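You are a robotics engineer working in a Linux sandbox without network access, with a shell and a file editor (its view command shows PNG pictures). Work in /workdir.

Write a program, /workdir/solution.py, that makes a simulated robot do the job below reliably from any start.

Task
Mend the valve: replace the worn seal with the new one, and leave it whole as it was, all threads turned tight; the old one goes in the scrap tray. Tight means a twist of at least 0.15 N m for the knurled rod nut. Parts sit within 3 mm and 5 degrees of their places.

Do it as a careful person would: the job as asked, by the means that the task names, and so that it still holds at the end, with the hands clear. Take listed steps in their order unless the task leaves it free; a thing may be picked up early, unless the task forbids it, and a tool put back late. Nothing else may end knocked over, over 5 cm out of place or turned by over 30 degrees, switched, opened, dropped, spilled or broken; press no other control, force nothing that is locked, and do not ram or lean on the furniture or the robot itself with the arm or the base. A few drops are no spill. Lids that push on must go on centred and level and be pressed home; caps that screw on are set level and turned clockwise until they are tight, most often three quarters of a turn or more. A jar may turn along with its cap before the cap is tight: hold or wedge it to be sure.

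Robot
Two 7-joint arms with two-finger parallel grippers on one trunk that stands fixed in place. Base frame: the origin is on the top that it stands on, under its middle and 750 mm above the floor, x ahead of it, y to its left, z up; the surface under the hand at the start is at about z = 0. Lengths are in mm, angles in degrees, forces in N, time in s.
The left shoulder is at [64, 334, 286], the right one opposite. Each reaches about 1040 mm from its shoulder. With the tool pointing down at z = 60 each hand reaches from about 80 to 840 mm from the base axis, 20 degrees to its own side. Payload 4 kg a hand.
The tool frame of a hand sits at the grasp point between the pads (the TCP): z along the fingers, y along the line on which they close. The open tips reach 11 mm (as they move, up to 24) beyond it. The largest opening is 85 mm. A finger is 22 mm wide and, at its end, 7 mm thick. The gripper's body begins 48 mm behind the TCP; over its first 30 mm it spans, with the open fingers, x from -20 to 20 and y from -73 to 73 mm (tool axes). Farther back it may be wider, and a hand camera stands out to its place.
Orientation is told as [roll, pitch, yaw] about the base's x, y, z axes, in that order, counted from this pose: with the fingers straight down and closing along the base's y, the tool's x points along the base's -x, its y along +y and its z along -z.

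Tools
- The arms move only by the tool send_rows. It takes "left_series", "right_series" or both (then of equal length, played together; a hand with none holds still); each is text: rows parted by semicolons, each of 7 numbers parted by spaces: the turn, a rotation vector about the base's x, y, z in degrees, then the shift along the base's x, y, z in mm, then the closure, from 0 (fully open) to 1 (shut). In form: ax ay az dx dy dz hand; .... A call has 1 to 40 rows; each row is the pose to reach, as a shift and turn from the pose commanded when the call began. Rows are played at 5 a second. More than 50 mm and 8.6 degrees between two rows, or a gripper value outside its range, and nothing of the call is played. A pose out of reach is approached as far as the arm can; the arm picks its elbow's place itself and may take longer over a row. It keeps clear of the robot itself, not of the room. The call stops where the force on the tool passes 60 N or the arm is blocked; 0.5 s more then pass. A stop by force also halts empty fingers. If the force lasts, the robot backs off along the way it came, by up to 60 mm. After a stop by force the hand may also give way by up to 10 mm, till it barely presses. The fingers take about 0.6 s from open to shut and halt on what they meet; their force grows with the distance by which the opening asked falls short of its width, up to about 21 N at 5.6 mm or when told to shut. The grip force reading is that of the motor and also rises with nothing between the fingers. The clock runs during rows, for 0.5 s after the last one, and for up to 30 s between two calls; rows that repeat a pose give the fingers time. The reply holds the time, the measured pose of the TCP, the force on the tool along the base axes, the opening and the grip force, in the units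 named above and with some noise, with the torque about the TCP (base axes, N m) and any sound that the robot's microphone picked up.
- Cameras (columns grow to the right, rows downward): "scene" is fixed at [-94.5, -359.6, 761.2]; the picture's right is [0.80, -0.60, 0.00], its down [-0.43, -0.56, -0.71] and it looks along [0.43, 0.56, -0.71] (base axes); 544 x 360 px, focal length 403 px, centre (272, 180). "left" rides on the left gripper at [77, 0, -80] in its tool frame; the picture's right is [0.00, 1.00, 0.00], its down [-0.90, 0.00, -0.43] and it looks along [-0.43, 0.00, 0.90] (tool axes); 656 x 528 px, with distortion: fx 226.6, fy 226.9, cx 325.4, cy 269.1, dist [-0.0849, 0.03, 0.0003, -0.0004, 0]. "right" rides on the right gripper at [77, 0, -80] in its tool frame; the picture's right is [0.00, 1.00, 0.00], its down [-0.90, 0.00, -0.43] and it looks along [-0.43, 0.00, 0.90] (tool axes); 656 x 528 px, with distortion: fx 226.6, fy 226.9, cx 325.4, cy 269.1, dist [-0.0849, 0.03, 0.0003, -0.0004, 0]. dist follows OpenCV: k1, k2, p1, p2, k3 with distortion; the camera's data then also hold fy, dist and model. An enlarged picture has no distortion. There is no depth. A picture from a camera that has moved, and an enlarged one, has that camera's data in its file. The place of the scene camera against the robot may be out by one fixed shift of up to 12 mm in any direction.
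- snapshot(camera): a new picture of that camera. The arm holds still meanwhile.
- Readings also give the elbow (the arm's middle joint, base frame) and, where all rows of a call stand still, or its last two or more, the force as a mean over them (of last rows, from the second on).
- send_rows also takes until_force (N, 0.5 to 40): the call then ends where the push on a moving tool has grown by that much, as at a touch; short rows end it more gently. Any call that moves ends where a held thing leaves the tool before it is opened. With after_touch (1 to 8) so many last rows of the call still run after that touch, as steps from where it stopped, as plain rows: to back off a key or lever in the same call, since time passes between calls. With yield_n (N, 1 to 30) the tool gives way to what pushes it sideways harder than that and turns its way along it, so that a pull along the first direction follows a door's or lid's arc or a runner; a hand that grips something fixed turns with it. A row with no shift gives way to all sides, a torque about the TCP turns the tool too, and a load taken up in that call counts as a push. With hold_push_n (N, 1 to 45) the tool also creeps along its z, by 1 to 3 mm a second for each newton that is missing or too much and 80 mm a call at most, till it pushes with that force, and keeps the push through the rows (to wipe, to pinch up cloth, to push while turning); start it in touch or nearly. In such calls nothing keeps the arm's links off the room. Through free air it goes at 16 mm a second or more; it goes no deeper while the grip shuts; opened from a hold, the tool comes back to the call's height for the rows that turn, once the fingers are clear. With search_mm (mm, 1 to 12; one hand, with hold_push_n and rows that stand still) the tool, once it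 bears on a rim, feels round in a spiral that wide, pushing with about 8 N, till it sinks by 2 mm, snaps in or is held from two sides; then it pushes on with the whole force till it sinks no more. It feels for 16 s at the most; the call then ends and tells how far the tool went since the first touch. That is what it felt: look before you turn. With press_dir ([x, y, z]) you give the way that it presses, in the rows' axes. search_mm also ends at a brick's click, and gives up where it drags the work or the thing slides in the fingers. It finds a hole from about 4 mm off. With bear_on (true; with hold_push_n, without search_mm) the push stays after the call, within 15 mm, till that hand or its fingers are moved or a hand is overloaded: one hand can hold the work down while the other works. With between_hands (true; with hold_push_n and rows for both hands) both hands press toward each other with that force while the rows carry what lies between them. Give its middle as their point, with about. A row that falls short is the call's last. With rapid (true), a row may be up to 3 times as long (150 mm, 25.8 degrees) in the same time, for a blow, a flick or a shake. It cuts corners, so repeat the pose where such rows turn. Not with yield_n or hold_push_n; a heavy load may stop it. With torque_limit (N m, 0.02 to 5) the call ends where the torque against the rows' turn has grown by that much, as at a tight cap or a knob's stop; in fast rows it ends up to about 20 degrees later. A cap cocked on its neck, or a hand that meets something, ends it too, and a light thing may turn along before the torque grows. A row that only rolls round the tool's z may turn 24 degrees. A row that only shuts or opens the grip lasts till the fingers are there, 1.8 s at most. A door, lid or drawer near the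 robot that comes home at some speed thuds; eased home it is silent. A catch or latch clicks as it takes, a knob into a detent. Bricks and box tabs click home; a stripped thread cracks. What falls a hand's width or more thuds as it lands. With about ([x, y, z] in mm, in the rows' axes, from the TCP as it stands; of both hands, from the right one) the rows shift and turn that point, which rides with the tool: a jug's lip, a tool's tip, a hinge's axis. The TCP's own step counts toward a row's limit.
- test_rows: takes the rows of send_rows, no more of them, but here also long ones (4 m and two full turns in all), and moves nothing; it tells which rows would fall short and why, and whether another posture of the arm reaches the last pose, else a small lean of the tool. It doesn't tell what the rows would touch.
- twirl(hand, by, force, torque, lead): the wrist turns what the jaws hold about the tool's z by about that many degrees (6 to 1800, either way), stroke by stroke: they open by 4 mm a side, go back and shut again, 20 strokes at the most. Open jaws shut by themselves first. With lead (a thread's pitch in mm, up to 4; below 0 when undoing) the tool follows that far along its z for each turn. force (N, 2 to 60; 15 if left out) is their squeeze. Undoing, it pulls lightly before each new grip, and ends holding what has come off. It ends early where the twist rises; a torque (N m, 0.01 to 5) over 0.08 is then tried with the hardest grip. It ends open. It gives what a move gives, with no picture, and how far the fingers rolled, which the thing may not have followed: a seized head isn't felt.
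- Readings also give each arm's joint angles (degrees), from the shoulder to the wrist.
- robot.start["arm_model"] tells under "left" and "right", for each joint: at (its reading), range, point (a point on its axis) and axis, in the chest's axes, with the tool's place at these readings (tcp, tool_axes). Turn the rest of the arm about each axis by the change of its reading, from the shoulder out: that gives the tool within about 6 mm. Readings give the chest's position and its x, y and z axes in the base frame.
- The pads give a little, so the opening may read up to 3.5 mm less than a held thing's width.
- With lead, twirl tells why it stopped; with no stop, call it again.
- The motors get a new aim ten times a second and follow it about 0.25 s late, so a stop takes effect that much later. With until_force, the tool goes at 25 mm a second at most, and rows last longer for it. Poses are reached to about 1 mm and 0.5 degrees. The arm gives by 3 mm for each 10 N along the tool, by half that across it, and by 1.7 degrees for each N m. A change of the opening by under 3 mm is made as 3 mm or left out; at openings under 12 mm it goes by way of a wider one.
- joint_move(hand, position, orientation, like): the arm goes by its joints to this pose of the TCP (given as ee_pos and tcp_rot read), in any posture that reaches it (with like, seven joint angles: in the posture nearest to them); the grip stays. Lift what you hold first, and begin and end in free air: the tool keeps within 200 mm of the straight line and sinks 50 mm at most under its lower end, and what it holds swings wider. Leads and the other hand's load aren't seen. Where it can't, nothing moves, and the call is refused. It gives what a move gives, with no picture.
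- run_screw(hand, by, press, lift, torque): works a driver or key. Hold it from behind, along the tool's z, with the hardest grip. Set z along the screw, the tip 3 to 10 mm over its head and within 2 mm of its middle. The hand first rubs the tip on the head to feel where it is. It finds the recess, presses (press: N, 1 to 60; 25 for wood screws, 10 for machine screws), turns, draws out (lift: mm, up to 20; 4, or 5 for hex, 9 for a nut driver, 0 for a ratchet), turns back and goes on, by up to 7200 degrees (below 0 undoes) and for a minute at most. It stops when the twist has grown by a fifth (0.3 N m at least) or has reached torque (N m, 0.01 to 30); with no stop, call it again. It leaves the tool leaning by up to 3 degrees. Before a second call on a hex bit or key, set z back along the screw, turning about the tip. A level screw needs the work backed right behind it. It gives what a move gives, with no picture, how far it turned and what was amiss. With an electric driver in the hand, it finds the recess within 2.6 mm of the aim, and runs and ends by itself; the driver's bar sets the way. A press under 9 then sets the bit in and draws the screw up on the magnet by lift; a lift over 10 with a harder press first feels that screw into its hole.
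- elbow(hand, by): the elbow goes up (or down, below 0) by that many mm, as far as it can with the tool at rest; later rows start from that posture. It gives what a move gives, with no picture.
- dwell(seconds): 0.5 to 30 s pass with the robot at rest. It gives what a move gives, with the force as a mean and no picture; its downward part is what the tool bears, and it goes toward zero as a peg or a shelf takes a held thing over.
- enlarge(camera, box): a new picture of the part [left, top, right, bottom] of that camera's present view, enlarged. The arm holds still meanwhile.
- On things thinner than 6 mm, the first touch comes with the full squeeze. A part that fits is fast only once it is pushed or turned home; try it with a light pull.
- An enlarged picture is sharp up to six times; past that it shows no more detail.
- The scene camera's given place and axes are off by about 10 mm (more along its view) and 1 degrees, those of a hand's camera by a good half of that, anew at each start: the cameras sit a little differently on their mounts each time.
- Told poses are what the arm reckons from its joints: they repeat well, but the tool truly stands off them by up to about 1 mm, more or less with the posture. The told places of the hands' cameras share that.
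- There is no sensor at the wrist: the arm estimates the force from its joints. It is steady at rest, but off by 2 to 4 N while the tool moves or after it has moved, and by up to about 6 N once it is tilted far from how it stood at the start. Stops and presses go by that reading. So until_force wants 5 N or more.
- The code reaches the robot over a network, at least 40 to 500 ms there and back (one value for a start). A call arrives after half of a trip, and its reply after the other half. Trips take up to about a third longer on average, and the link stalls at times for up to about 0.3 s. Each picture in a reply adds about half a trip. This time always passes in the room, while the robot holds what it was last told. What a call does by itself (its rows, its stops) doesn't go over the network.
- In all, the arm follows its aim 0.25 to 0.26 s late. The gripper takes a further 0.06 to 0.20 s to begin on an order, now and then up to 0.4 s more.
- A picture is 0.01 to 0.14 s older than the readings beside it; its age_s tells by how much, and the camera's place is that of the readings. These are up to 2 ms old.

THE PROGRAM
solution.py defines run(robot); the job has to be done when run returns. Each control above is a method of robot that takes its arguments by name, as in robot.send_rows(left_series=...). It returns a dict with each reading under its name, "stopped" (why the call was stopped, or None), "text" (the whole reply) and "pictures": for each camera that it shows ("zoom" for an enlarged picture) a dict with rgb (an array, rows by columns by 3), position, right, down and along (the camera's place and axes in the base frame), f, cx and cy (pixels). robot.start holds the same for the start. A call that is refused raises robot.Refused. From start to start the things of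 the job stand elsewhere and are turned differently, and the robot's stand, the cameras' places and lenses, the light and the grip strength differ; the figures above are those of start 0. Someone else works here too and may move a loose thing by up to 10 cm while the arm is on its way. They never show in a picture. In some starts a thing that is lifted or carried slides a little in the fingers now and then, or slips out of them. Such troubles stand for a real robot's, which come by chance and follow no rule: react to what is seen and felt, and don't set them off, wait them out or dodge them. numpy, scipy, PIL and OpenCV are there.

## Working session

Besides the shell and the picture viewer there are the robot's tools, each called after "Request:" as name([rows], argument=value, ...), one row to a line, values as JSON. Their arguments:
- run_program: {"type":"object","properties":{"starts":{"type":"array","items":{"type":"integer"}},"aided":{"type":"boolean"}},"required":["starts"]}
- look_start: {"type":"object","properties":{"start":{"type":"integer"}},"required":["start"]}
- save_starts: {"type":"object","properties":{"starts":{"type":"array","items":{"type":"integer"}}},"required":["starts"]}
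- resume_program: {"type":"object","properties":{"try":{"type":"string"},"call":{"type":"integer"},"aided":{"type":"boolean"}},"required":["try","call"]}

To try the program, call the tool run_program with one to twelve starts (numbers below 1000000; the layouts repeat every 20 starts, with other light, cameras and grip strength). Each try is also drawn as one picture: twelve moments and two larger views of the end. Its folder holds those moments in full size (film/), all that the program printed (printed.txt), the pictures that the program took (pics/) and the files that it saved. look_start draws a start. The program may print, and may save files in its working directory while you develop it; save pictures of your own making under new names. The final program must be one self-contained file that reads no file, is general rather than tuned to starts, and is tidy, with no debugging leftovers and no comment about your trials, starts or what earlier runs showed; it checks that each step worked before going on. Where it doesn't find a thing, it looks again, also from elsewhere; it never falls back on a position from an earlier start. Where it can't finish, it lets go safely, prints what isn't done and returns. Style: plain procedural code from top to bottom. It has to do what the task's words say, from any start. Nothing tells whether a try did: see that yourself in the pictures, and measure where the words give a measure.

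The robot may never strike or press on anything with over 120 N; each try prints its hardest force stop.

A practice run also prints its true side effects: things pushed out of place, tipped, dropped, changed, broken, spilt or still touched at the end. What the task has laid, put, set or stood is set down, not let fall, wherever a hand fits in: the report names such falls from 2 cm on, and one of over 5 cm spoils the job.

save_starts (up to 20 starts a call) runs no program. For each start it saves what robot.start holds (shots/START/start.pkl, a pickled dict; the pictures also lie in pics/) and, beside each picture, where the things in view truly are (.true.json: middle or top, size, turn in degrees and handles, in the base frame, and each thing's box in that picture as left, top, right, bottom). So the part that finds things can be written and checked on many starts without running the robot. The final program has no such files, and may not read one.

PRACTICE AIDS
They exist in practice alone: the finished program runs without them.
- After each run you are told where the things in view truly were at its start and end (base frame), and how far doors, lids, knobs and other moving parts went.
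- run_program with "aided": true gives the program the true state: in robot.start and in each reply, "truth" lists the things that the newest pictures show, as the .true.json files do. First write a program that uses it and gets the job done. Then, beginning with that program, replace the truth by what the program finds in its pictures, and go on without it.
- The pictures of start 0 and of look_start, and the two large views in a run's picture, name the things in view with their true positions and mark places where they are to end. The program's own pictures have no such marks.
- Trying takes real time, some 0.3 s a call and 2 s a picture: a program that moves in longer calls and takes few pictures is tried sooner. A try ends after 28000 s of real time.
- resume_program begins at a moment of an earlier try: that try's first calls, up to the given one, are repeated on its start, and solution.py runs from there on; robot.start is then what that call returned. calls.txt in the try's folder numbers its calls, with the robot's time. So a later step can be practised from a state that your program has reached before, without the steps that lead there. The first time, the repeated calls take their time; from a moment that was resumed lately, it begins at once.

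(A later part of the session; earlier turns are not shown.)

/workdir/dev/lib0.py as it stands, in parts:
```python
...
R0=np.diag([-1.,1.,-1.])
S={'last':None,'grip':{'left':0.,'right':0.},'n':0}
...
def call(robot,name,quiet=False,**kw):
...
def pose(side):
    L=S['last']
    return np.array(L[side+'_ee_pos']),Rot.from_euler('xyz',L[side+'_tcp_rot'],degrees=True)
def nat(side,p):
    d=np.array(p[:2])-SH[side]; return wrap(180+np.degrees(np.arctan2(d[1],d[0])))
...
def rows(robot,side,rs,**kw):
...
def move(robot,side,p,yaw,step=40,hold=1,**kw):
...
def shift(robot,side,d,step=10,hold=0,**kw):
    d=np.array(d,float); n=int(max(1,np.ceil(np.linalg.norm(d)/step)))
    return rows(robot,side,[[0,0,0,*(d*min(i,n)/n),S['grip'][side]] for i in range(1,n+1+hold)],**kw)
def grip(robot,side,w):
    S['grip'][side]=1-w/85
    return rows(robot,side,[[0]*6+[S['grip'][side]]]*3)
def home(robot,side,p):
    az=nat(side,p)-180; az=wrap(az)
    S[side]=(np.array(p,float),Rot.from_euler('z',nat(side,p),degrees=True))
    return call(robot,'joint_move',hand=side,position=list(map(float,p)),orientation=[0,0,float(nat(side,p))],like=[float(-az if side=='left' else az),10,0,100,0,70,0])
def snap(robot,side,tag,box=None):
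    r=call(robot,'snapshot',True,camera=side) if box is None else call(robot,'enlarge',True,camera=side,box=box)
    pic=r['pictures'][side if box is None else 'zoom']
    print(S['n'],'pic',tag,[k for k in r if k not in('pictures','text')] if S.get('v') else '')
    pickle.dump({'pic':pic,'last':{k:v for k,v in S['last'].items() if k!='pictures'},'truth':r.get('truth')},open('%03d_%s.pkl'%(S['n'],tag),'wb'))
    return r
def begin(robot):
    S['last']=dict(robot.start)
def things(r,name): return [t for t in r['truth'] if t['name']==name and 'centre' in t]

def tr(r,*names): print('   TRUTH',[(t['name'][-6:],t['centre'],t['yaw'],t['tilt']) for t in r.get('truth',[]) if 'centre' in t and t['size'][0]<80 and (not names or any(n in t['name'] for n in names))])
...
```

```bash
cd /workdir; d=$(ls -d runs/* | tail -1); echo $d; grep -v ' pic ' $d/printed.txt | sed 's/the force on the tool changed.*//' | cut -c1-330
```

```text
runs/007_start0
1 dwel second=0.5 t 148.7 | 239.5 45.4 149.7 | -0.1 -0.2 89.9 F 1.0 -1.7 -0.3 Tz 0.04 w 40.2 0.1 q 92 44 -19 54
2 elbo hand=left by=200 t 150.1 | 239.6 45.3 149.8 | -0.1 -0.2 89.9 F 0.3 -1.8 -1.0 Tz 0.0 w 40.2 0.0 q 83 31 -13 47 left hand out of reach, approached as far as the arm can: row 1
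3 join  t 153.3 | 240.4 71.9 200.3 | 0.2 0.0 124.6 F -0.8 0.4 -0.4 Tz -0.13 w 40.2 0.0 q 45 -11 2 -2
4 send  t 157.3 | 240.0 98.0 149.7 | -0.1 0.0 0.1 F 0.5 -2.1 -0.9 Tz 0.15 w 85.0 0.0 q 24 -33 12 114
5 send  t 158.7 | 239.6 98.2 117.1 | 0.0 0.0 0.2 F 0.2 -0.2 -1.5 Tz 0.11 w 85.0 0.1 q 27 -30 17 109
6 send  t 164.2 | 239.7 98.1 117.5 | 0.0 -0.1 -120.0 F 1.2 -0.7 0.7 Tz -0.03 w 21.4 21.0 q 78 32 -17 -93
7 send  t 169.6 | 239.9 98.1 117.8 | 0.1 0.0 -0.1 F -0.8 -0.5 0.8 Tz 0.09 w 30.8 0.0 q 29 -29 16 111
8 send  t 174.6 | 239.8 97.9 118.9 | -0.3 -0.1 -119.8 F 0.4 -1.9 0.7 Tz 0.03 w 21.8 21.1 q 78 33 -17 -93
9 send  t 179.8 | 240.2 98.5 118.4 | -0.1 -0.2 0.1 F -0.1 0.8 -1.3 Tz 0.04 w 31.2 0.1 q 29 -29 16 110
10 send  t 184.9 | 239.5 97.5 119.0 | 0.1 -0.1 -119.9 F -2.9 -3.0 -0.2 Tz 0.02 w 21.4 21.3 q 78 33 -16 -94
11 send  t 190.2 | 240.1 98.1 119.1 | 0.0 -0.1 0.1 F 0.5 -1.0 0.7 Tz 0.0 w 30.8 0.1 q 29 -28 16 111
12 send  t 195.3 | 239.5 97.7 119.7 | 0.1 -0.2 -119.8 F -1.5 -2.1 -0.9 Tz -0.05 w 21.4 20.8 q 77 31 -16 -94
13 send  t 200.7 | 239.7 98.1 119.8 | -0.1 -0.2 0.2 F 0.4 -1.3 -1.0 Tz 0.07 w 30.8 0.1 q 29 -28 16 111
14 send  t 205.7 | 239.7 98.0 120.5 | -0.1 -0.1 -119.8 F 0.7 0.4 0.3 Tz 0.09 w 21.8 21.0 q 78 32 -16 -94
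15 send  t 210.9 | 240.2 97.7 120.4 | -0.1 -0.1 -0.1 F -0.5 -0.1 -0.2 Tz 0.0 w 31.2 0.1 q 29 -28 15 112
16 send  t 215.9 | 239.5 97.8 121.0 | 0.1 -0.2 -119.9 F -2.1 -3.2 1.4 Tz 0.04 w 21.4 20.7 q 77 31 -15 -95
17 send  t 221.1 | 240.0 98.4 121.0 | 0.1 0.0 -0.2 F -0.5 0.6 -0.6 Tz 0.09 w 30.8 0.1 q 29 -29 15 112
18 send  t 226.1 | 239.6 97.7 121.8 | 0.1 -0.2 -120.0 F -2.2 -1.1 -1.1 Tz -0.06 w 21.4 20.9 q 78 32 -16 -94
19 send  t 231.3 | 240.1 98.1 121.8 | -0.3 0.0 0.1 F 0.5 -0.7 -1.2 Tz 0.04 w 30.8 0.0 q 29 -28 14 112
20 send  t 236.5 | 239.8 97.9 122.6 | 0.0 -0.1 -120.0 F -0.6 -0.6 -0.5 Tz 0.02 w 21.8 21.0 q 77 31 -15 -95
21 send  t 241.7 | 240.3 98.0 122.5 | 0.0 0.0 -0.2 F 0.5 -0.6 -0.5 Tz 0.14 w 31.2 0.1 q 29 -28 15 112
22 send  t 246.9 | 239.8 97.9 123.1 | 0.0 -0.2 -120.0 F -0.2 0.2 0.6 Tz 0.0 w 21.4 20.7 q 78 32 -15 -95
23 send  t 248.1 | 239.8 97.9 123.1 | 0.0 -0.2 -120.1 F 0.9 -1.4 -9.7 Tz 0.03 w 21.4 20.8 q 78 32 -15 -95
24 send  t 248.9 | 239.8 97.9 123.1 | 0.0 -0.2 -120.1 F -0.6 0.5 0.5 Tz 0.01 w 21.4 20.7 q 78 32 -15 -94
25 send  t 254.1 | 239.8 97.6 123.3 | 0.0 0.0 0.1 F 1.2 -0.6 -0.8 Tz -0.02 w 30.8 0.1 q 30 -28 14 112
26 send  t 259.1 | 239.8 97.7 123.7 | 0.1 0.1 -119.9 F -0.1 -0.6 -0.5 Tz 0.06 w 21.4 21.2 q 78 32 -15 -96
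27 send  t 260.3 | 240.0 97.7 126.6 | 0.1 0.1 -120.1 F -0.1 -0.1 -0.7 Tz -0.13 w 21.4 21.1 q 78 32 -14 -96
28 send  t 261.7 | 239.6 97.9 147.6 | 0.1 0.1 -120.0 F -0.9 -1.3 -0.2 Tz -0.18 w 21.4 21.3 q 80 33 -11 -99
   TRUTH [('od nut', [240.0, 98.0, 127.0], 133.0, 0), ('od nut', [324.0, 32.0, 7.0], -46.0, 0)]
30 send  t 266.5 | 140.0 -50.0 165.4 | 0.1 0.1 90.2 F 1.7 -0.9 -0.1 Tz 0.13 w 21.4 20.3 q 74 -5 2 10
31 send  t 268.1 | 140.0 -49.9 32.2 | 0.1 0.0 90.1 F 0.1 -0.9 -1.3 Tz 0.15 w 21.4 21.2 q 76 -2 3 9
32 send until_=6 t 270.0 | 139.9 -50.5 27.4 | 0.1 0.0 90.1 F 0.7 -0.4 -1.4 Tz 0.21 w 21.4 20.3 q 76 -2 3 9 stopped in row 7 (left hand): 
33 send  t 271.4 | 139.9 -50.6 27.4 | 0.1 0.0 90.1 F 0.5 -0.5 -1.8 Tz 0.2 w 41.0 0.0 q 76 -2 3 9
   TRUTH [('od nut', [140.0, -51.0, 7.0], -16.0, 0), ('od nut', [324.0, 32.0, 7.0], -46.0, 0)]
35 send  t 272.8 | 140.4 -49.9 79.8 | 0.1 0.1 90.1 F 1.7 0.2 -1.1 Tz -0.05 w 41.0 0.1 q 75 -4 3 9
37 send  t 274.4 | 139.7 -49.4 165.3 | 0.1 0.1 90.1 F 1.4 -1.3 -0.9 Tz 0.03 w 41.0 0.0 q 74 -5 2 10
38 send  t 276.0 | 240.1 73.1 165.2 | 0.1 0.2 90.1 F -1.1 -1.4 -0.5 Tz -0.05 w 62.8 0.1 q 53 -2 0 35
39 send  t 277.0 | 240.5 72.2 135.3 | 0.1 0.0 90.1 F -0.2 -1.5 0.0 Tz 0.15 w 62.4 0.1 q 55 0 -0 36
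   TRUTH [('w seal', [262.0, 207.0, 7.0], 9.0, 0), ('barrel', [240.0, 72.0, 60.0], -90.0, 0), ('piston', [240.0, 72.0, 76.0], -90.0, 0), (' cover', [240.0, 72.0, 82.0], -90.0, 0), ('od nut', [140.0, -51.0, 7.0], -16.0, 0), ('od nut', [324.0, 32.0, 7.0], -46.0, 0)]
41 send  t 278.8 | 240.1 72.5 100.9 | 0.1 0.0 90.1 F -0.4 -0.2 -0.6 Tz 0.17 w 62.4 0.0 q 55 0 -0 36
42 send  t 280.4 | 240.0 72.6 101.0 | 0.2 0.1 90.1 F -0.3 0.1 -0.4 Tz 0.15 w 44.1 20.2 q 55 0 -0 36
44 send until_=30 t 282.9 | 239.8 71.9 137.1 | 0.1 0.1 90.1 F 0.1 -0.8 -2.4 Tz -0.12 w 44.1 20.9 q 55 -0 -0 35
   TRUTH [(' cover', [240.0, 71.0, 118.0], -90.0, 0)]
46 send  t 285.1 | 139.4 -130.5 165.2 | 0.1 0.1 90.1 F -0.9 0.2 -0.6 Tz -0.05 w 44.1 20.6 q 78 -2 1 9
47 send  t 286.7 | 140.1 -129.7 31.8 | 0.1 0.1 90.1 F 0.4 -0.5 -0.2 Tz 0.13 w 44.1 20.3 q 78 -2 2 8
48 send until_=6 t 288.7 | 140.0 -129.9 26.9 | 0.2 0.0 90.1 F -0.3 -0.4 -0.5 Tz 0.17 w 44.1 21.0 q 78 -2 3 8 stopped in row 7 (left hand): 
49 send  t 290.4 | 140.0 -129.8 26.8 | 0.2 0.0 90.1 F -0.3 -0.2 0.4 Tz 0.2 w 61.6 0.0 q 78 -2 3 8
   TRUTH [(' cover', [140.0, -131.0, 8.0], -90.0, 0)]
51 send  t 291.7 | 139.7 -130.4 80.3 | 0.2 0.1 90.1 F 0.3 -0.6 -0.9 Tz -0.03 w 61.6 0.1 q 78 -3 2 8
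53 send  t 293.3 | 140.0 -129.9 165.3 | 0.2 0.1 90.1 F -0.8 -0.8 -0.7 Tz 0.02 w 61.6 0.1 q 77 -4 2 8
54 send  t 295.3 | 240.0 72.8 164.7 | -0.1 0.1 90.1 F -0.1 -1.3 0.0 Tz 0.02 w 29.6 0.1 q 52 -3 1 34
55 send  t 296.3 | 239.9 72.5 134.4 | 0.0 -0.1 90.1 F -1.5 -1.4 -0.4 Tz 0.22 w 29.6 0.1 q 55 -0 0 35
   TRUTH [('w seal', [262.0, 207.0, 7.0], 9.0, 0), ('barrel', [240.0, 72.0, 60.0], -90.0, 0), ('piston', [240.0, 72.0, 76.0], -90.0, 0), (' cover', [140.0, -131.0, 8.0], -90.0, 0), ('od nut', [140.0, -51.0, 7.0], -16.0, 0), ('od nut', [324.0, 32.0, 7.0], -46.0, 0)]
57 send  t 298.1 | 240.0 72.3 101.0 | -0.1 -0.1 90.1 F -1.1 -0.2 -0.7 Tz 0.12 w 29.6 0.1 q 55 -0 0 35
58 send  t 299.7 | 240.0 72.3 101.1 | -0.1 0.0 90.1 F -0.8 -0.2 -0.3 Tz 0.13 w 12.1 20.8 q 55 -0 0 35
60 send until_=30 t 303.1 | 239.7 72.4 150.6 | -0.1 0.0 90.1 F 0.1 -0.8 -0.7 Tz -0.05 w 12.1 20.8 q 54 -1 0 34
   TRUTH [('piston', [240.0, 72.0, 125.0], -90.0, 0)]
62 send  t 305.6 | 230.1 -220.0 165.2 | -0.1 -0.1 90.0 F 0.1 0.5 -0.9 Tz 0.07 w 12.1 21.2 q 72 -2 1 16
63 send  t 307.0 | 230.5 -219.4 44.9 | -0.1 0.0 90.0 F -0.2 -0.8 -1.2 Tz 0.08 w 12.1 20.6 q 72 -1 1 17
64 send until_=6 t 308.9 | 230.2 -220.3 40.0 | -0.1 0.0 90.0 F -0.4 0.0 0.7 Tz 0.14 w 12.1 20.5 q 72 -1 1 17 stopped in row 6 (left hand): 
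65 send  t 310.5 | 230.2 -220.3 39.9 | -0.1 0.0 90.0 F -0.4 0.1 0.2 Tz 0.15 w 30.0 0.1 q 72 -1 1 17
   TRUTH [('piston', [231.0, -221.0, 15.0], -90.0, 0)]
67 send  t 311.6 | 230.8 -220.1 80.3 | -0.1 0.0 90.0 F -0.1 -0.4 0.1 Tz 0.05 w 30.0 0.0 q 72 -1 1 17
69 send  t 313.2 | 230.0 -219.9 165.6 | -0.1 0.0 90.0 F -0.6 -0.8 0.0 Tz -0.1 w 30.0 0.1 q 72 -2 1 16
70 send  t 315.6 | 240.1 71.9 164.8 | -0.1 0.1 90.1 F 0.1 -0.6 1.3 Tz 0.04 w 62.0 0.0 q 54 -1 0 34
71 send  t 316.6 | 240.1 72.1 134.7 | 0.0 -0.1 90.1 F -0.1 -1.5 0.6 Tz 0.22 w 62.0 0.0 q 54 -2 1 34
   TRUTH [('w seal', [262.0, 207.0, 7.0], 9.0, 0), ('barrel', [240.0, 72.0, 60.0], -90.0, 0), ('piston', [231.0, -221.0, 15.0], -90.0, 0), (' cover', [140.0, -131.0, 8.0], -90.0, 0), ('od nut', [140.0, -51.0, 7.0], -16.0, 0), ('od nut', [324.0, 32.0, 7.0], -46.0, 0), ('n seal', [240.0, 72.0, 49.0], -90.0, 0)]
73 send  t 318.8 | 239.9 71.6 77.8 | -0.1 -0.1 90.0 F 1.9 -1.1 1.1 Tz 0.19 w 62.0 0.1 q 54 -2 2 33
74 send  t 320.4 | 239.9 71.7 77.9 | 0.0 -0.1 90.0 F 1.4 -0.2 2.1 Tz 0.13 w 44.1 20.8 q 54 -2 2 33
76 send until_=30 t 324.4 | 239.6 72.0 142.5 | -0.1 0.0 90.0 F 0.0 -0.6 -1.8 Tz -0.2 w 44.1 20.6 q 54 -1 0 34
   TRUTH [('barrel', [240.0, 72.0, 125.0], -90.0, 0)]
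78 send  t 326.9 | 319.7 -230.3 164.4 | 0.0 -0.1 90.0 F -0.2 -1.7 -1.6 Tz 0.0 w 44.1 20.9 q 65 -1 1 25
79 send  t 328.5 | 320.2 -229.9 36.5 | -0.1 0.0 90.0 F 0.1 -0.6 -2.8 Tz 0.06 w 44.1 20.5 q 65 0 -0 25
80 send until_=6 t 330.5 | 320.1 -229.6 31.8 | 0.0 -0.1 90.0 F 0.7 0.3 -2.2 Tz 0.14 w 44.1 20.5 q 65 0 -0 25 stopped in row 7 (left hand): 
81 send  t 332.5 | 320.1 -229.8 31.8 | 0.0 -0.1 90.0 F 0.4 0.3 -0.2 Tz 0.15 w 62.0 0.0 q 65 0 -0 25
   TRUTH [('barrel', [321.0, -230.0, 14.0], -90.0, 0)]
83 send  t 333.9 | 319.8 -229.8 80.0 | 0.0 -0.1 90.0 F -0.1 -0.9 -1.3 Tz 0.05 w 61.6 0.0 q 65 0 0 25
85 send  t 335.5 | 320.1 -230.0 166.1 | -0.1 0.0 90.0 F -1.6 -0.3 -0.9 Tz -0.08 w 62.0 0.1 q 65 -0 0 25
86 send  t 337.9 | 240.0 72.8 165.1 | 0.0 0.0 90.1 F 0.3 -1.4 -1.2 Tz -0.02 w 62.0 0.2 q 54 -2 0 34
87 send  t 338.9 | 240.0 72.6 130.2 | 0.0 -0.1 90.0 F 0.1 -0.4 -0.1 Tz 0.18 w 61.6 0.0 q 53 -2 1 34
   TRUTH [('w seal', [262.0, 207.0, 7.0], 9.0, 0), ('barrel', [321.0, -230.0, 14.0], -90.0, 0), ('piston', [231.0, -221.0, 15.0], -90.0, 0), (' cover', [140.0, -131.0, 8.0], -90.0, 0), ('od nut', [140.0, -51.0, 7.0], -16.0, 0), ('od nut', [324.0, 32.0, 7.0], -46.0, 0), ('n seal', [240.0, 72.0, 49.0], -90.0, 0)]
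89 send  t 342.2 | 239.9 72.2 129.9 | -0.1 -0.1 -179.9 F 0.8 -0.2 -1.0 Tz 0.05 w 61.6 0.0 q 71 20 -10 -44
   TRUTH [('w seal', [262.0, 207.0, 7.0], 9.0, 0), ('barrel', [321.0, -230.0, 14.0], -90.0, 0), ('piston', [231.0, -221.0, 15.0], -90.0, 0), (' cover', [140.0, -131.0, 8.0], -90.0, 0), ('od nut', [140.0, -51.0, 7.0], -16.0, 0), ('od nut', [324.0, 32.0, 7.0], -46.0, 0), ('n seal', [240.0, 72.0, 49.0], -90.0, 0)]
```

```bash
cd /workdir; cat > dev/pk.py <<'E'
import sys,pickle
from PIL import Image, ImageDraw
out=sys.argv[1]; cols=int(sys.argv[2]); sc=float(sys.argv[3]); fs=sys.argv[4:]
ims=[Image.fromarray(pickle.load(open(f,'rb'))['pic']['rgb']) if f.endswith('pkl') else Image.open(f).convert('RGB') for f in fs]
w=int(max(i.width for i in ims)*sc); h=int(max(i.height for i in ims)*sc)
W=Image.new('RGB',(w*cols,h*((len(ims)+cols-1)//cols)))
for k,(i,f) in enumerate(zip(ims,fs)):
    i=i.resize((int(i.width*sc),int(i.height*sc)),Image.LANCZOS); ImageDraw.Draw(i).text((3,3),f.replace('runs/','')[-38:],fill=(255,255,0))
    W.paste(i,(w*(k%cols),h*(k//cols)))
W.save(out)
E
d=runs/007_start0; python3 dev/pk.py /tmp/m.png 4 0.66 $d/*cover_{above,up,table}.pkl $d/*nut_table.pkl $d/*piston_{above,up,table}.pkl $d/*seal_above.pkl $d/*barrel_{above,up,table}.pkl $d/*seal_side.pkl; ls $d/pics/*zoom.png | tail -1
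```

```text
runs/007_start0/pics/189_zoom.png
```

View /tmp/m.png

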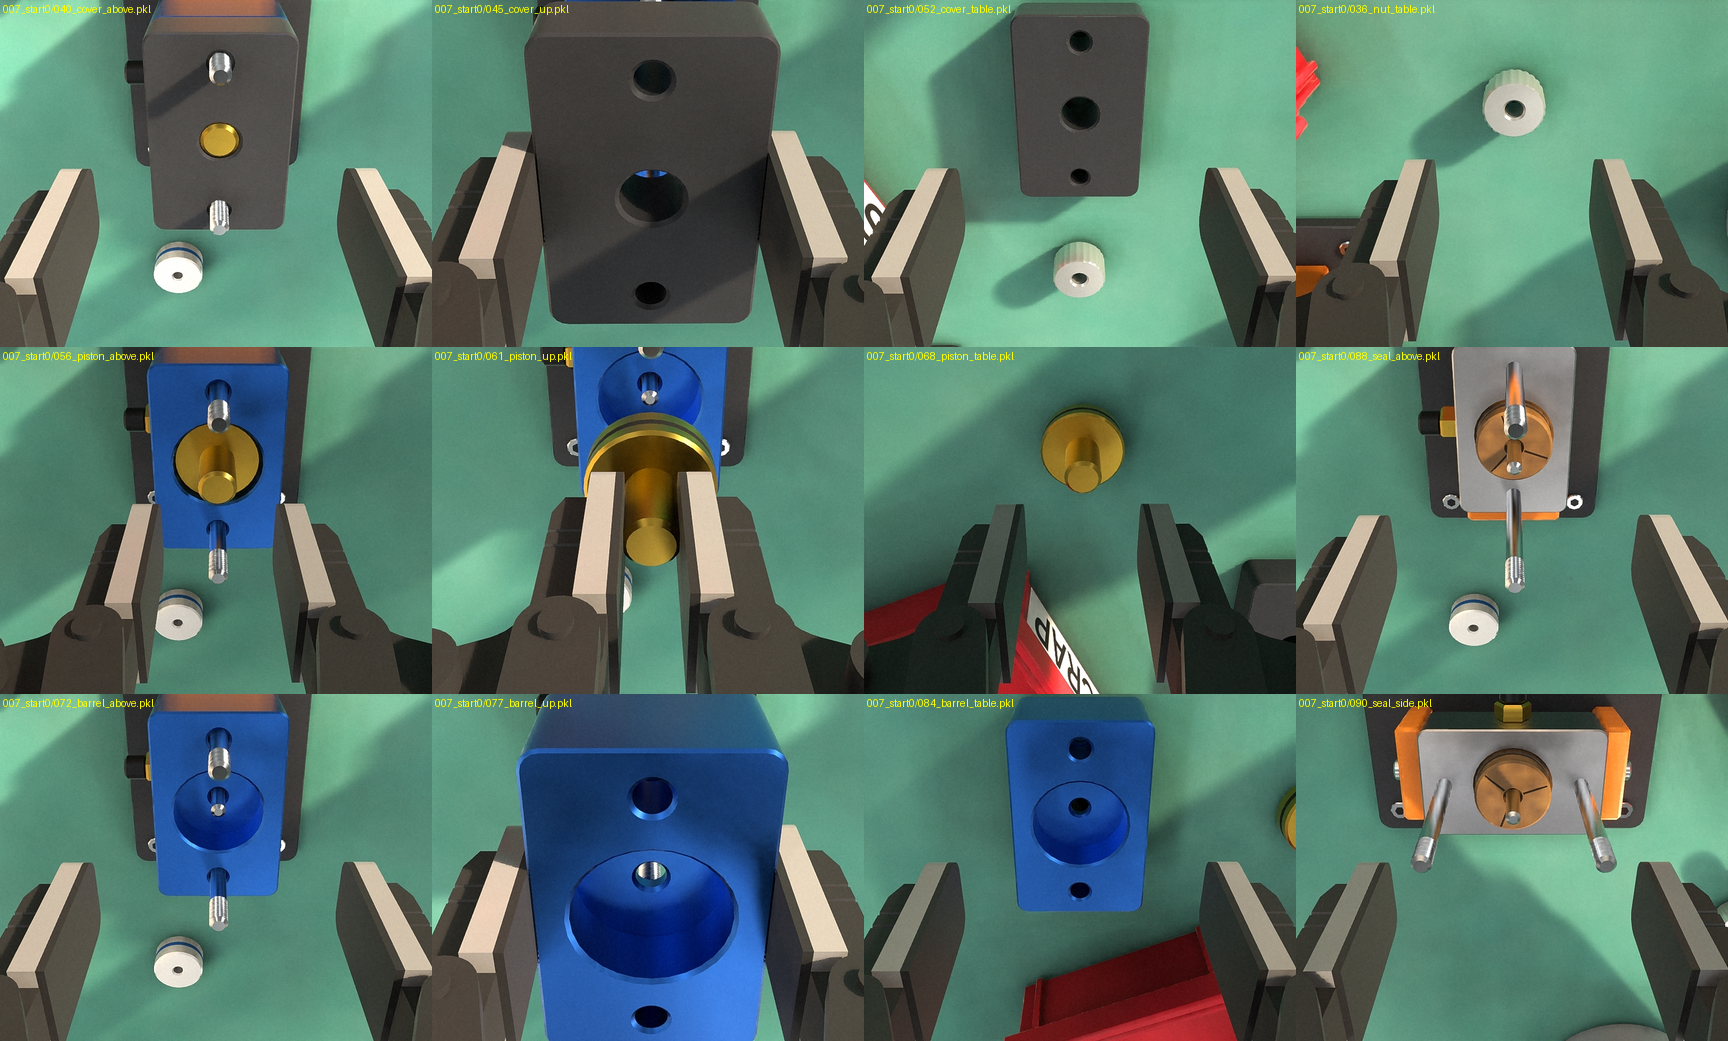

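```bash
cd /workdir; tail -3 runs/007_start0/calls.txt; cat > dev/e5.py <<'E'
B3=[245,245,405,375]
def fetch(robot,s,xy,z,w,tag,yaw=90):
    S['grip'][s]=1-w/85
    move(robot,s,[*xy,165],yaw); move(robot,s,[*xy,z+30],yaw); snap(robot,s,tag+'_pre',B3)
    move(robot,s,[*xy,z],yaw,step=15); grip(robot,s,0); move(robot,s,[*xy,165],yaw); tr(snap(robot,s,tag+'_held',B3),tag)
def run(robot):
    begin(robot); s='left'
    call(robot,'dwell',seconds=0.5)
    fetch(robot,s,[240,72],72,44,'worn')
    move(robot,s,[279,-92,165],114); move(robot,s,[279,-92,40],114); shift(robot,s,[0,0,-10],step=1.5,until_force=6); grip(robot,s,40)
    move(robot,s,[279,-92,165],114); tr(snap(robot,s,'tray',[200,120,450,320]),'worn')
    for tag,xy,z,w,zb,yaw in [('new',[262,207],30,44,42,150),('barrel',[320.3,-229.8],32,62,46,90),('piston',[230.3,-220.5],39,30,61,90),('cover',[140,-130.3],27,62,74,90)]:
        fetch(robot,s,xy,z,w,tag,yaw)
        move(robot,s,[240,72,165],90); move(robot,s,[240,72,z+108],90)
        shift(robot,s,[0,0,zb-108-5],step=2,until_force=8)
        tr(snap(robot,s,tag+'_in',B3),tag)
        if abs(S['last']['left_ee_pos'][2]-z-zb)>1.5:
            rows(robot,s,[[0]*6+[1]]*15,hold_push_n=25,search_mm=3); tr(snap(robot,s,tag+'_in2',B3),tag)
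        grip(robot,s,w); move(robot,s,[240,72,135],90); tr(snap(robot,s,tag+'_fit',B2),tag); move(robot,s,[240,72,165],90)
    fetch(robot,s,[140,-50.6],27,40,'nut')
    move(robot,s,[240,98,165],240); move(robot,s,[240,98,135],240)
    shift(robot,s,[0,0,-20],step=1.5,until_force=6); tr(snap(robot,s,'nut_on',B),'nut')
    g=1-31/85
    for i in range(12):
        S['grip'][s]=1
        if i: rows(robot,s,[[0]*6+[1]])
        r=rows(robot,s,[[0,0,-12*k,0,0,-12*k/360,1] for k in range(1,21)],torque_limit=0.25,**({'hold_push_n':6} if i==0 else {}))
        if i<2 or r['stopped']: tr(snap(robot,s,'nut_turn',B),'nut')
        if r['stopped']: break
        S['grip'][s]=g
        r=rows(robot,s,[[0,0,0,0,0,0,g]]+[[0,0,12*k,0,0,0,g] for k in range(1,21)]+[[0,0,240,0,0,0,g]])
    for i in range(5):
        r=rows(robot,s,[[0,0,-2*k,0,0,0,1] for k in (1,2,3,3,3)])
        tr(snap(robot,s,'nut_tight',B),'nut')
    grip(robot,s,31)
E
cat dev/lib0.py dev/e5.py > solution.py
```

```text
150 342.2 s send_rows
151 342.4 s enlarge
152 342.5 s enlarge
```

Request:
resume_program(try="runs/007_start0", call=150, aided=true)

```text
start 0: the program ran to its end; ended at 550 s after 110 calls; force stops 1, the hardest at 60 N; side effects: none; picture: runs/008_start0/film.png
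truly, at the start (base frame, mm): new seal middle [262.0, 207.0, 7.0], turned 9.0 degrees; air barrel middle [240.0, 72.0, 60.0], turned -90.0 degrees; brass piston middle [240.0, 72.0, 76.0], turned -90.0 degrees; end cover middle [240.0, 72.0, 82.0], turned -90.0 degrees; knurled rod nut middle [240.0, 98.0, 97.0], turned -90.0 degrees; knurled rod nut middle [240.0, 46.0, 97.0], turned -90.0 degrees; scrap tray top [279.0, -92.0, 4.0], turned -66.0 degrees; valve leaflet middle [507.0, 203.0, 133.0], turned -100.0 degrees; scrap tray middle [279.0, -92.0, 20.0], turned -66.0 degrees; parts box middle [690.0, 542.0, 23.0], turned -97.0 degrees; supply carton middle [665.0, -408.0, 55.0], turned -87.0 degrees
truly, at the end (base frame, mm): new seal middle [240.0, 72.0, 63.0], turned -56.0 degrees; air barrel middle [303.0, 26.0, 26.0], turned -98.0 degrees; brass piston middle [318.0, 27.0, 15.0], turned -45.0 degrees; end cover middle [197.0, -73.0, 8.0], turned -63.0 degrees; knurled rod nut middle [135.0, -50.0, 7.0], turned -12.0 degrees; knurled rod nut middle [351.0, 7.0, 7.0], turned -74.0 degrees; worn seal middle [240.0, 72.0, 49.0], turned -91.0 degrees; scrap tray top [286.0, -92.0, 4.0], turned -69.0 degrees; scrap tray middle [286.0, -92.0, 20.0], turned -69.0 degrees; valve leaflet middle [507.0, 203.0, 133.0], turned -100.0 degrees; supply carton middle [665.0, -408.0, 55.0], turned -87.0 degrees
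the commanded pose now lies on the row's line, as far along as the tool got
93 pic nut_on 
   TRUTH [('od nut', [135.0, -50.0, 7.0], -12.0, 0), ('od nut', [351.0, 7.0, 7.0], -74.0, 0)]
94 send torque=0.25 hold_p=6 t 529.6 | 240.2 97.0 123.7 | -0.2 0.1 -0.2 F -0.6 0.1 4.6 Tz 0.04 w 0.0 17.2 q 9 -56 33 92 stops so far: 2, the hardest at 60 N
95 pic nut_turn 
   TRUTH [('od nut', [135.0, -50.0, 7.0], -12.0, 0), ('od nut', [351.0, 7.0, 7.0], -74.0, 0)]
96 send  t 535.6 | 240.2 98.0 121.7 | 0.2 0.0 -119.9 F -0.2 -0.1 0.0 Tz 0.02 w 30.8 0.1 q 58 8 -4 -108 stops so far: 2, the hardest at 60 N
97 send  t 536.8 | 239.7 98.2 121.6 | 0.1 0.0 -120.1 F -2.0 0.9 0.0 Tz -0.03 w 5.5 20.8 q 58 8 -4 -108 stops so far: 2, the hardest at 60 N
98 send torque=0.25 t 539.0 | 240.6 97.5 123.6 | 0.1 0.1 176.2 F 1.7 -0.9 0.6 Tz 0.03 w 0.0 16.4 q 45 -8 4 -52 stops so far: 2, the hardest at 60 N stopped in row 6 (left hand): the held thing left the tool; the commanded pose is now the measured one
99 pic nut_turn 
   TRUTH [('od nut', [135.0, -50.0, 7.0], -12.0, 0), ('od nut', [351.0, 7.0, 7.0], -74.0, 0)]
100 send  t 540.8 | 240.7 97.7 123.6 | 0.1 0.1 170.6 F 1.3 -1.9 -0.3 Tz 0.02 w 0.0 17.1 q 44 -9 4 -47 stops so far: 2, the hardest at 60 N
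101 pic nut_tight 
   TRUTH [('od nut', [135.0, -50.0, 7.0], -12.0, 0), ('od nut', [351.0, 7.0, 7.0], -74.0, 0)]
102 send  t 542.6 | 240.4 97.5 123.6 | 0.1 0.1 164.5 F 0.1 -0.8 -1.2 Tz 0.03 w 0.0 17.1 q 43 -11 5 -42 stops so far: 2, the hardest at 60 N
103 pic nut_tight 
   TRUTH [('od nut', [135.0, -50.0, 7.0], -12.0, 0), ('od nut', [351.0, 7.0, 7.0], -74.0, 0)]
104 send  t 544.4 | 240.5 97.7 123.6 | 0.1 0.1 158.2 F 0.3 -1.0 -0.7 Tz 0.13 w 0.0 16.6 q 42 -12 6 -37 stops so far: 2, the hardest at 60 N
105 pic nut_tight 
   TRUTH [('od nut', [135.0, -50.0, 7.0], -12.0, 0), ('od nut', [351.0, 7.0, 7.0], -74.0, 0)]
106 send  t 546.1 | 240.6 97.8 123.6 | 0.1 0.2 152.5 F -0.3 -0.1 -0.4 Tz 0.04 w 0.0 16.4 q 41 -14 7 -32 stops so far: 2, the hardest at 60 N
107 pic nut_tight 
   TRUTH [('od nut', [135.0, -50.0, 7.0], -12.0, 0), ('od nut', [351.0, 7.0, 7.0], -74.0, 0)]
108 send  t 547.9 | 240.4 97.7 123.7 | 0.1 0.2 146.3 F -0.5 0.2 -0.2 Tz 0.09 w 0.0 17.4 q 39 -15 7 -26 stops so far: 2, the hardest at 60 N
109 pic nut_tight 
   TRUTH [('od nut', [135.0, -50.0, 7.0], -12.0, 0), ('od nut', [351.0, 7.0, 7.0], -74.0, 0)]
110 send  t 549.7 | 240.4 97.7 123.7 | 0.1 0.2 146.3 F -0.3 0.1 -0.1 Tz 0.09 w 30.8 0.1 q 39 -15 7 -26 stops so far: 2, the hardest at 60 N
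```

```bash
cd /workdir; d=$(ls -d runs/* | tail -1); echo $d; (sed '/nut_on/q' $d/printed.txt | grep -E 'TRUTH|until|hold|click|thud|sound'; sed '1,/nut_on/d' $d/printed.txt | grep -v ' pic ' | grep -v 'w 3[01]') | sed 's/the force on the tool changed.*tool got//; s/ q [-0-9 ]*/ /' | cut -c1-330
```

```text
runs/008_start0
   TRUTH [('n seal', [240.0, 72.0, 49.0], -90.0, 0)]
11 send until_=6 t 353.5 | 278.9 -91.2 29.3 | 0.1 0.1 114.0 F 0.0 -0.4 -2.0 Tz 0.21 w 44.1 20.4 stops so far: 2, the hardest at 60 N
   TRUTH []
15 send  t 359.0 | 261.2 207.8 164.1 | 0.3 0.0 150.1 F 1.1 -1.4 -0.2 Tz 0.01 w 43.7 0.1 heard: thud stops so far: 2, the hardest at 60 N
   TRUTH [('w seal', [262.0, 208.0, 143.0], 9.0, 0)]
24 send until_=8 t 376.5 | 239.8 72.4 85.2 | 0.0 -0.1 90.1 F -0.5 0.2 1.5 Tz 0.2 w 27.7 21.0 stops so far: 2, the hardest at 60 N stopped in row 29 (left hand): 
   TRUTH [('w seal', [240.0, 72.0, 63.0], -52.0, 0)]
26 send hold_p=25 search=3 t 385.7 | 239.3 71.6 78.2 | -0.7 -1.2 90.4 F 0.4 0.3 3.9 Tz 0.09 w 27.3 21.1 the left tool went since the first touch: [-0.6, -0.8, -7.3] stops so far: 2, the hardest at 60 N stopped in row 15 (left hand): it sank and bears again, or is held from two sides; the commanded pose is now the measured one
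   TRUTH [('w seal', [240.0, 72.0, 64.0], -56.0, 0)]
   TRUTH [('w seal', [240.0, 72.0, 63.0], -56.0, 0)]
   TRUTH [('barrel', [303.0, 26.0, 26.0], -98.0, 130)]
41 send until_=8 t 407.2 | 240.1 72.1 96.8 | -0.1 0.0 89.9 F 1.0 -0.8 1.1 Tz 0.07 w 0.0 15.5 stops so far: 2, the hardest at 60 N stopped in row 24 (left hand): 
   TRUTH [('barrel', [303.0, 26.0, 26.0], -98.0, 130)]
43 send hold_p=25 search=3 t 424.4 | 241.8 72.7 96.6 | 0.0 0.0 89.8 F -2.6 -0.4 9.1 Tz 0.09 w 0.0 16.3 the left tool went since the first touch: [1.5, 0.7, 0.0] stops so far: 2, the hardest at 60 N
   TRUTH [('barrel', [303.0, 26.0, 26.0], -98.0, 130)]
   TRUTH [('barrel', [303.0, 26.0, 26.0], -98.0, 130)]
   TRUTH [('piston', [318.0, 27.0, 15.0], -45.0, 0)]
58 send until_=8 t 447.1 | 240.4 72.1 96.7 | -0.1 0.0 90.4 F -0.4 -0.9 0.9 Tz 0.15 w 0.0 17.1 stops so far: 2, the hardest at 60 N stopped in row 26 (left hand): 
   TRUTH [('piston', [318.0, 27.0, 15.0], -45.0, 0)]
60 send hold_p=25 search=3 t 464.5 | 248.1 69.4 93.8 | -0.3 -0.6 90.5 F 6.5 0.1 5.9 Tz 0.14 w 0.0 16.9 the left tool went since the first touch: [7.5, -2.8, -2.9] stops so far: 2, the hardest at 60 N
   TRUTH [('piston', [318.0, 27.0, 15.0], -45.0, 0)]
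   TRUTH [('piston', [318.0, 27.0, 15.0], -45.0, 0)]
   TRUTH [(' cover', [200.0, -72.0, 8.0], -63.0, 0)]
75 send until_=8 t 485.2 | 235.2 72.6 96.7 | 0.5 -0.2 90.0 F -1.8 -0.4 -0.7 Tz 0.19 w 0.0 16.8 stops so far: 2, the hardest at 60 N stopped in row 20 (left hand): 
   TRUTH [(' cover', [200.0, -72.0, 8.0], -63.0, 0)]
77 send hold_p=25 search=3 t 502.3 | 230.7 74.2 93.7 | 0.4 -0.1 89.9 F -0.1 -0.8 6.8 Tz 0.1 w 0.0 17.2 the left tool went since the first touch: [-4.5, 1.7, -3.1] stops so far: 2, the hardest at 60 N
   TRUTH [(' cover', [200.0, -72.0, 8.0], -63.0, 0)]
   TRUTH [(' cover', [200.0, -72.0, 8.0], -63.0, 0)]
   TRUTH [('od nut', [135.0, -50.0, 7.0], -12.0, 0), ('od nut', [351.0, 7.0, 7.0], -74.0, 0)]
92 send until_=6 t 522.7 | 239.7 98.0 123.8 | 0.1 -0.1 -120.2 F -0.2 0.6 -0.7 Tz 0.17 w 0.0 17.0 stops so far: 2, the hardest at 60 N stopped in row 11 (left hand): 
   TRUTH [('od nut', [135.0, -50.0, 7.0], -12.0, 0), ('od nut', [351.0, 7.0, 7.0], -74.0, 0)]
94 send torque=0.25 hold_p=6 t 529.6 | 240.2 97.0 123.7 | -0.2 0.1 -0.2 F -0.6 0.1 4.6 Tz 0.04 w 0.0 17.2 stops so far: 2, the hardest at 60 N
   TRUTH [('od nut', [135.0, -50.0, 7.0], -12.0, 0), ('od nut', [351.0, 7.0, 7.0], -74.0, 0)]
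97 send  t 536.8 | 239.7 98.2 121.6 | 0.1 0.0 -120.1 F -2.0 0.9 0.0 Tz -0.03 w 5.5 20.8 stops so far: 2, the hardest at 60 N
98 send torque=0.25 t 539.0 | 240.6 97.5 123.6 | 0.1 0.1 176.2 F 1.7 -0.9 0.6 Tz 0.03 w 0.0 16.4 stops so far: 2, the hardest at 60 N stopped in row 6 (left hand): the held thing left the tool; the commanded pose is now the measured one
   TRUTH [('od nut', [135.0, -50.0, 7.0], -12.0, 0), ('od nut', [351.0, 7.0, 7.0], -74.0, 0)]
100 send  t 540.8 | 240.7 97.7 123.6 | 0.1 0.1 170.6 F 1.3 -1.9 -0.3 Tz 0.02 w 0.0 17.1 stops so far: 2, the hardest at 60 N
   TRUTH [('od nut', [135.0, -50.0, 7.0], -12.0, 0), ('od nut', [351.0, 7.0, 7.0], -74.0, 0)]
102 send  t 542.6 | 240.4 97.5 123.6 | 0.1 0.1 164.5 F 0.1 -0.8 -1.2 Tz 0.03 w 0.0 17.1 stops so far: 2, the hardest at 60 N
   TRUTH [('od nut', [135.0, -50.0, 7.0], -12.0, 0), ('od nut', [351.0, 7.0, 7.0], -74.0, 0)]
104 send  t 544.4 | 240.5 97.7 123.6 | 0.1 0.1 158.2 F 0.3 -1.0 -0.7 Tz 0.13 w 0.0 16.6 stops so far: 2, the hardest at 60 N
   TRUTH [('od nut', [135.0, -50.0, 7.0], -12.0, 0), ('od nut', [351.0, 7.0, 7.0], -74.0, 0)]
106 send  t 546.1 | 240.6 97.8 123.6 | 0.1 0.2 152.5 F -0.3 -0.1 -0.4 Tz 0.04 w 0.0 16.4 stops so far: 2, the hardest at 60 N
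   TRUTH [('od nut', [135.0, -50.0, 7.0], -12.0, 0), ('od nut', [351.0, 7.0, 7.0], -74.0, 0)]
108 send  t 547.9 | 240.4 97.7 123.7 | 0.1 0.2 146.3 F -0.5 0.2 -0.2 Tz 0.09 w 0.0 17.4 stops so far: 2, the hardest at 60 N
   TRUTH [('od nut', [135.0, -50.0, 7.0], -12.0, 0), ('od nut', [351.0, 7.0, 7.0], -74.0, 0)]
```

```bash
cd /workdir; d=runs/008_start0; head -17 $d/printed.txt | cut -c1-300; sed -n '147,156p' $d/calls.txt;  python3 dev/pk.py /tmp/m.png 4 0.6 $d/*worn_{pre,held}.pkl $d/*tray.pkl runs/007_start0/pics/189_zoom.png
```

```text
1 dwel second=0.5 t 339.6 | 250.2 376.2 183.8 | 2.5 -15.7 177.5 F 1.5 -1.8 -0.7 Tz 0.08 w 61.6 0.1 q 20 36 -2 20 stops so far: 2, the hardest at 60 N
2 send  t 342.6 | 239.5 72.5 164.8 | 0.2 -0.2 90.3 F 0.1 -0.8 -0.6 Tz 0.04 w 43.7 0.0 q 58 4 -1 36 stops so far: 2, the hardest at 60 N
3 send  t 343.8 | 239.6 72.7 101.4 | 0.2 -0.2 90.4 F 0.6 -0.8 -0.2 Tz 0.13 w 43.7 0.0 q 57 2 -2 37 stops so far: 2, the hardest at 60 N
4 pic worn_pre 
5 send  t 345.1 | 239.2 72.7 71.2 | 0.1 -0.2 90.4 F 1.9 -0.1 -0.5 Tz 0.22 w 44.1 0.5 q 56 2 -2 37 stops so far: 2, the hardest at 60 N
6 send  t 346.5 | 239.1 72.7 71.4 | 0.1 -0.1 90.0 F 1.3 -0.7 -0.2 Tz 0.26 w 44.1 20.4 q 56 2 -2 37 stops so far: 2, the hardest at 60 N
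7 send  t 347.9 | 240.0 72.5 164.9 | 0.1 -0.2 90.0 F -0.2 -0.9 -5.1 Tz -0.06 w 44.1 20.9 q 58 4 -1 37 stops so far: 2, the hardest at 60 N
8 pic worn_held 
   TRUTH [('n seal', [240.0, 72.0, 49.0], -90.0, 0)]
9 send  t 349.9 | 279.0 -91.6 164.0 | 0.1 0.1 114.0 F -0.8 0.6 -3.0 Tz 0.06 w 44.1 20.7 q 68 9 -5 8 stops so far: 2, the hardest at 60 N
10 send  t 351.5 | 278.9 -90.9 39.2 | 0.1 0.1 114.0 F -0.3 -0.2 -1.8 Tz -0.05 w 44.1 21.1 q 66 6 -7 10 stops so far: 2, the hardest at 60 N
11 send until_=6 t 353.5 | 278.9 -91.2 29.3 | 0.1 0.1 114.0 F 0.0 -0.4 -2.0 Tz 0.21 w 44.1 20.4 q 66 6 -7 10 stops so far: 2, the hardest at 60 N
12 send  t 354.7 | 278.9 -91.2 29.5 | 0.1 0.1 114.0 F 0.4 -0.2 -2.2 Tz 0.21 w 44.1 20.9 q 66 6 -7 10 stops so far: 2, the hardest at 60 N
13 send  t 356.3 | 278.4 -91.1 164.6 | 0.1 0.1 114.0 F 0.3 -2.4 -2.9 Tz -0.07 w 44.1 20.7 q 68 8 -5 8 stops so far: 2, the hardest at 60 N
14 pic tray 
   TRUTH []
15 send  t 359.0 | 261.2 207.8 164.1 | 0.3 0.0 150.1 F 1.1 -1.4 -0.2 Tz 0.01 w 43.7 0.1 q 50 21 -2 2 heard: thud stops so far: 2, the hardest at 60 N
147 334.1 s send_rows
148 335.1 s send_rows
149 335.2 s enlarge
150 338.5 s send_rows
151 339.6 s dwell
152 342.6 s send_rows
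153 343.8 s send_rows
154 343.9 s enlarge
155 345.1 s send_rows
156 346.5 s send_rows
```

View /tmp/m.png

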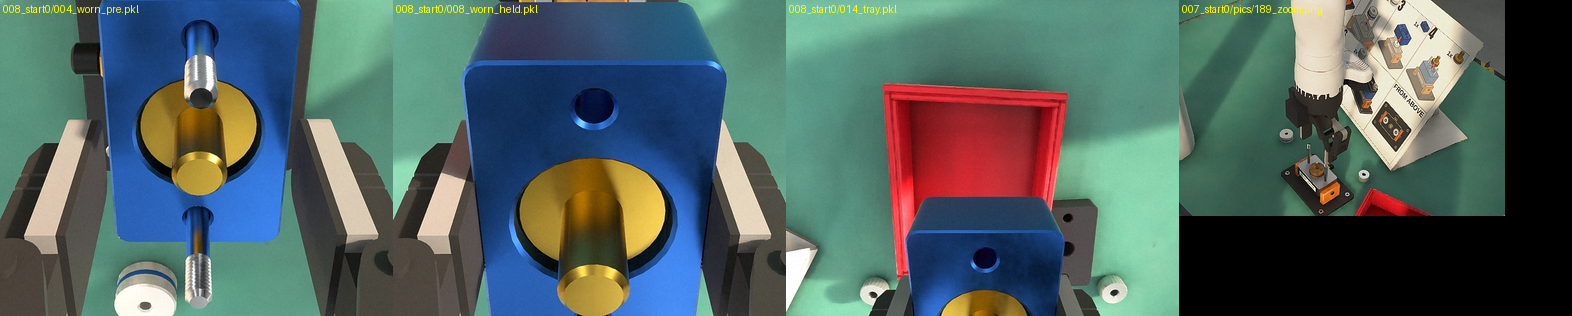

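```bash
cd /workdir; cat > dev/e6.py <<'E'
def project(side,P):
    p,R=pose(side); T=R.as_matrix()@R0
    q=T.T@(np.array(P,float)-p)-[77,0,-80]
    x,y,z=q[1],q@[-.902,0,-.4315],q@[-.4315,0,.902]
    r2=(x*x+y*y)/z/z; k=1-.0849*r2+.03*r2*r2
    return np.array([325.4+226.6*k*x/z,269.1+226.9*k*y/z]),z
def zoom(robot,s,tag,P,half):
    c,z=project(s,P); h=max(44,226.6*half/z)
    return snap(robot,s,tag,[int(c[0]-h*1.24),int(c[1]-h),int(c[0]+h*1.24),int(c[1]+h)])
def stroke(robot,s,by,g,lead,n=20,pre=1,post=0,**kw):
    S['grip'][s]=g
    return rows(robot,s,[[0]*6+[g]]*pre+[[0,0,by*min(k,n)/n,0,0,lead*by*min(k,n)/n/360,g] for k in range(1,n+1+post)],**kw)
def run(robot):
    begin(robot); s='left'
    x0=round(robot.start['left_ee_pos'][0]); off={508:0.,432:1.0,374:2.0,415:3.0}.get(x0)
    N=[np.array(t['centre'][:2]) for t in things(robot.start,'knurled rod nut')]; V=(N[0]+N[1])/2
    for h in('left','right'): shift(robot,h,[0,0,400-pose(h)[0][2]],step=40)
    home(robot,'right',[400,-450,400]); snap(robot,'right','survey')
    home(robot,s,[400,300,400]); snap(robot,s,'survey'); snap(robot,'scene','survey')
    for p in([500,0],[280,-180],[200,60]):
        move(robot,s,[*p,400],nat(s,p)); snap(robot,s,'survey')
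    n=nat(s,V)
    for z,dy in((300,0),(150,0),(150,120),(150,60),(150,-60),(150,-120)):
        move(robot,s,[*V,z],n+dy,hold=2); zoom(robot,s,'calib',[*V,100],45 if z<200 else 90)
    if off is None: return
    P=N[0]; g=1-31/85
    S['grip'][s]=g
    move(robot,s,[*P,140],n-120); move(robot,s,[*P,117],n-120,step=15)
    for i in range(12):
        stroke(robot,s,240,1,1)
        if i>=8:
            shift(robot,s,[0,0,3],hold=2)
            if S['last'][s+'_wrist_force'][2]>-4: break
            shift(robot,s,[0,0,-3])
        stroke(robot,s,-240,g,0,post=1)
    shift(robot,s,[0,0,15],step=5); tr(snap(robot,s,'nutup',B),'nut')
    print('MARK',off)
    move(robot,s,[P[0]+off,P[1],135],n+120)
    shift(robot,s,[0,0,-20],step=1.5,until_force=6); tr(snap(robot,s,'nut_on',B),'nut')
    if off>=2:
        rows(robot,s,[[0]*6+[1]]*5,hold_push_n=8,search_mm=4); tr(snap(robot,s,'nut_search',B),'nut')
    for i in range(12):
        if i: r=stroke(robot,s,-240,1,1,torque_limit=0.25)
        else: r=stroke(robot,s,-240,1,1,torque_limit=0.25,hold_push_n=6)
        if i<2 or r['stopped']: tr(snap(robot,s,'nut_turn',B),'nut')
        if r['stopped']: break
        stroke(robot,s,240,g,0,post=1)
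    for i in range(6):
        r=rows(robot,s,[[0,0,-2*k,0,0,0,1] for k in (1,2,3,3,3)])
        tr(snap(robot,s,'nut_tight',B),'nut')
    grip(robot,s,31)
    if off<1.5:
        move(robot,s,[*P,117],n+60)
        call(robot,'twirl',hand=s,by=90,force=20,torque=0.3,lead=1); tr(snap(robot,s,'nut_twirl',B),'nut')
E
cat dev/lib0.py dev/e6.py > solution.py
```

```text
(no output)
```

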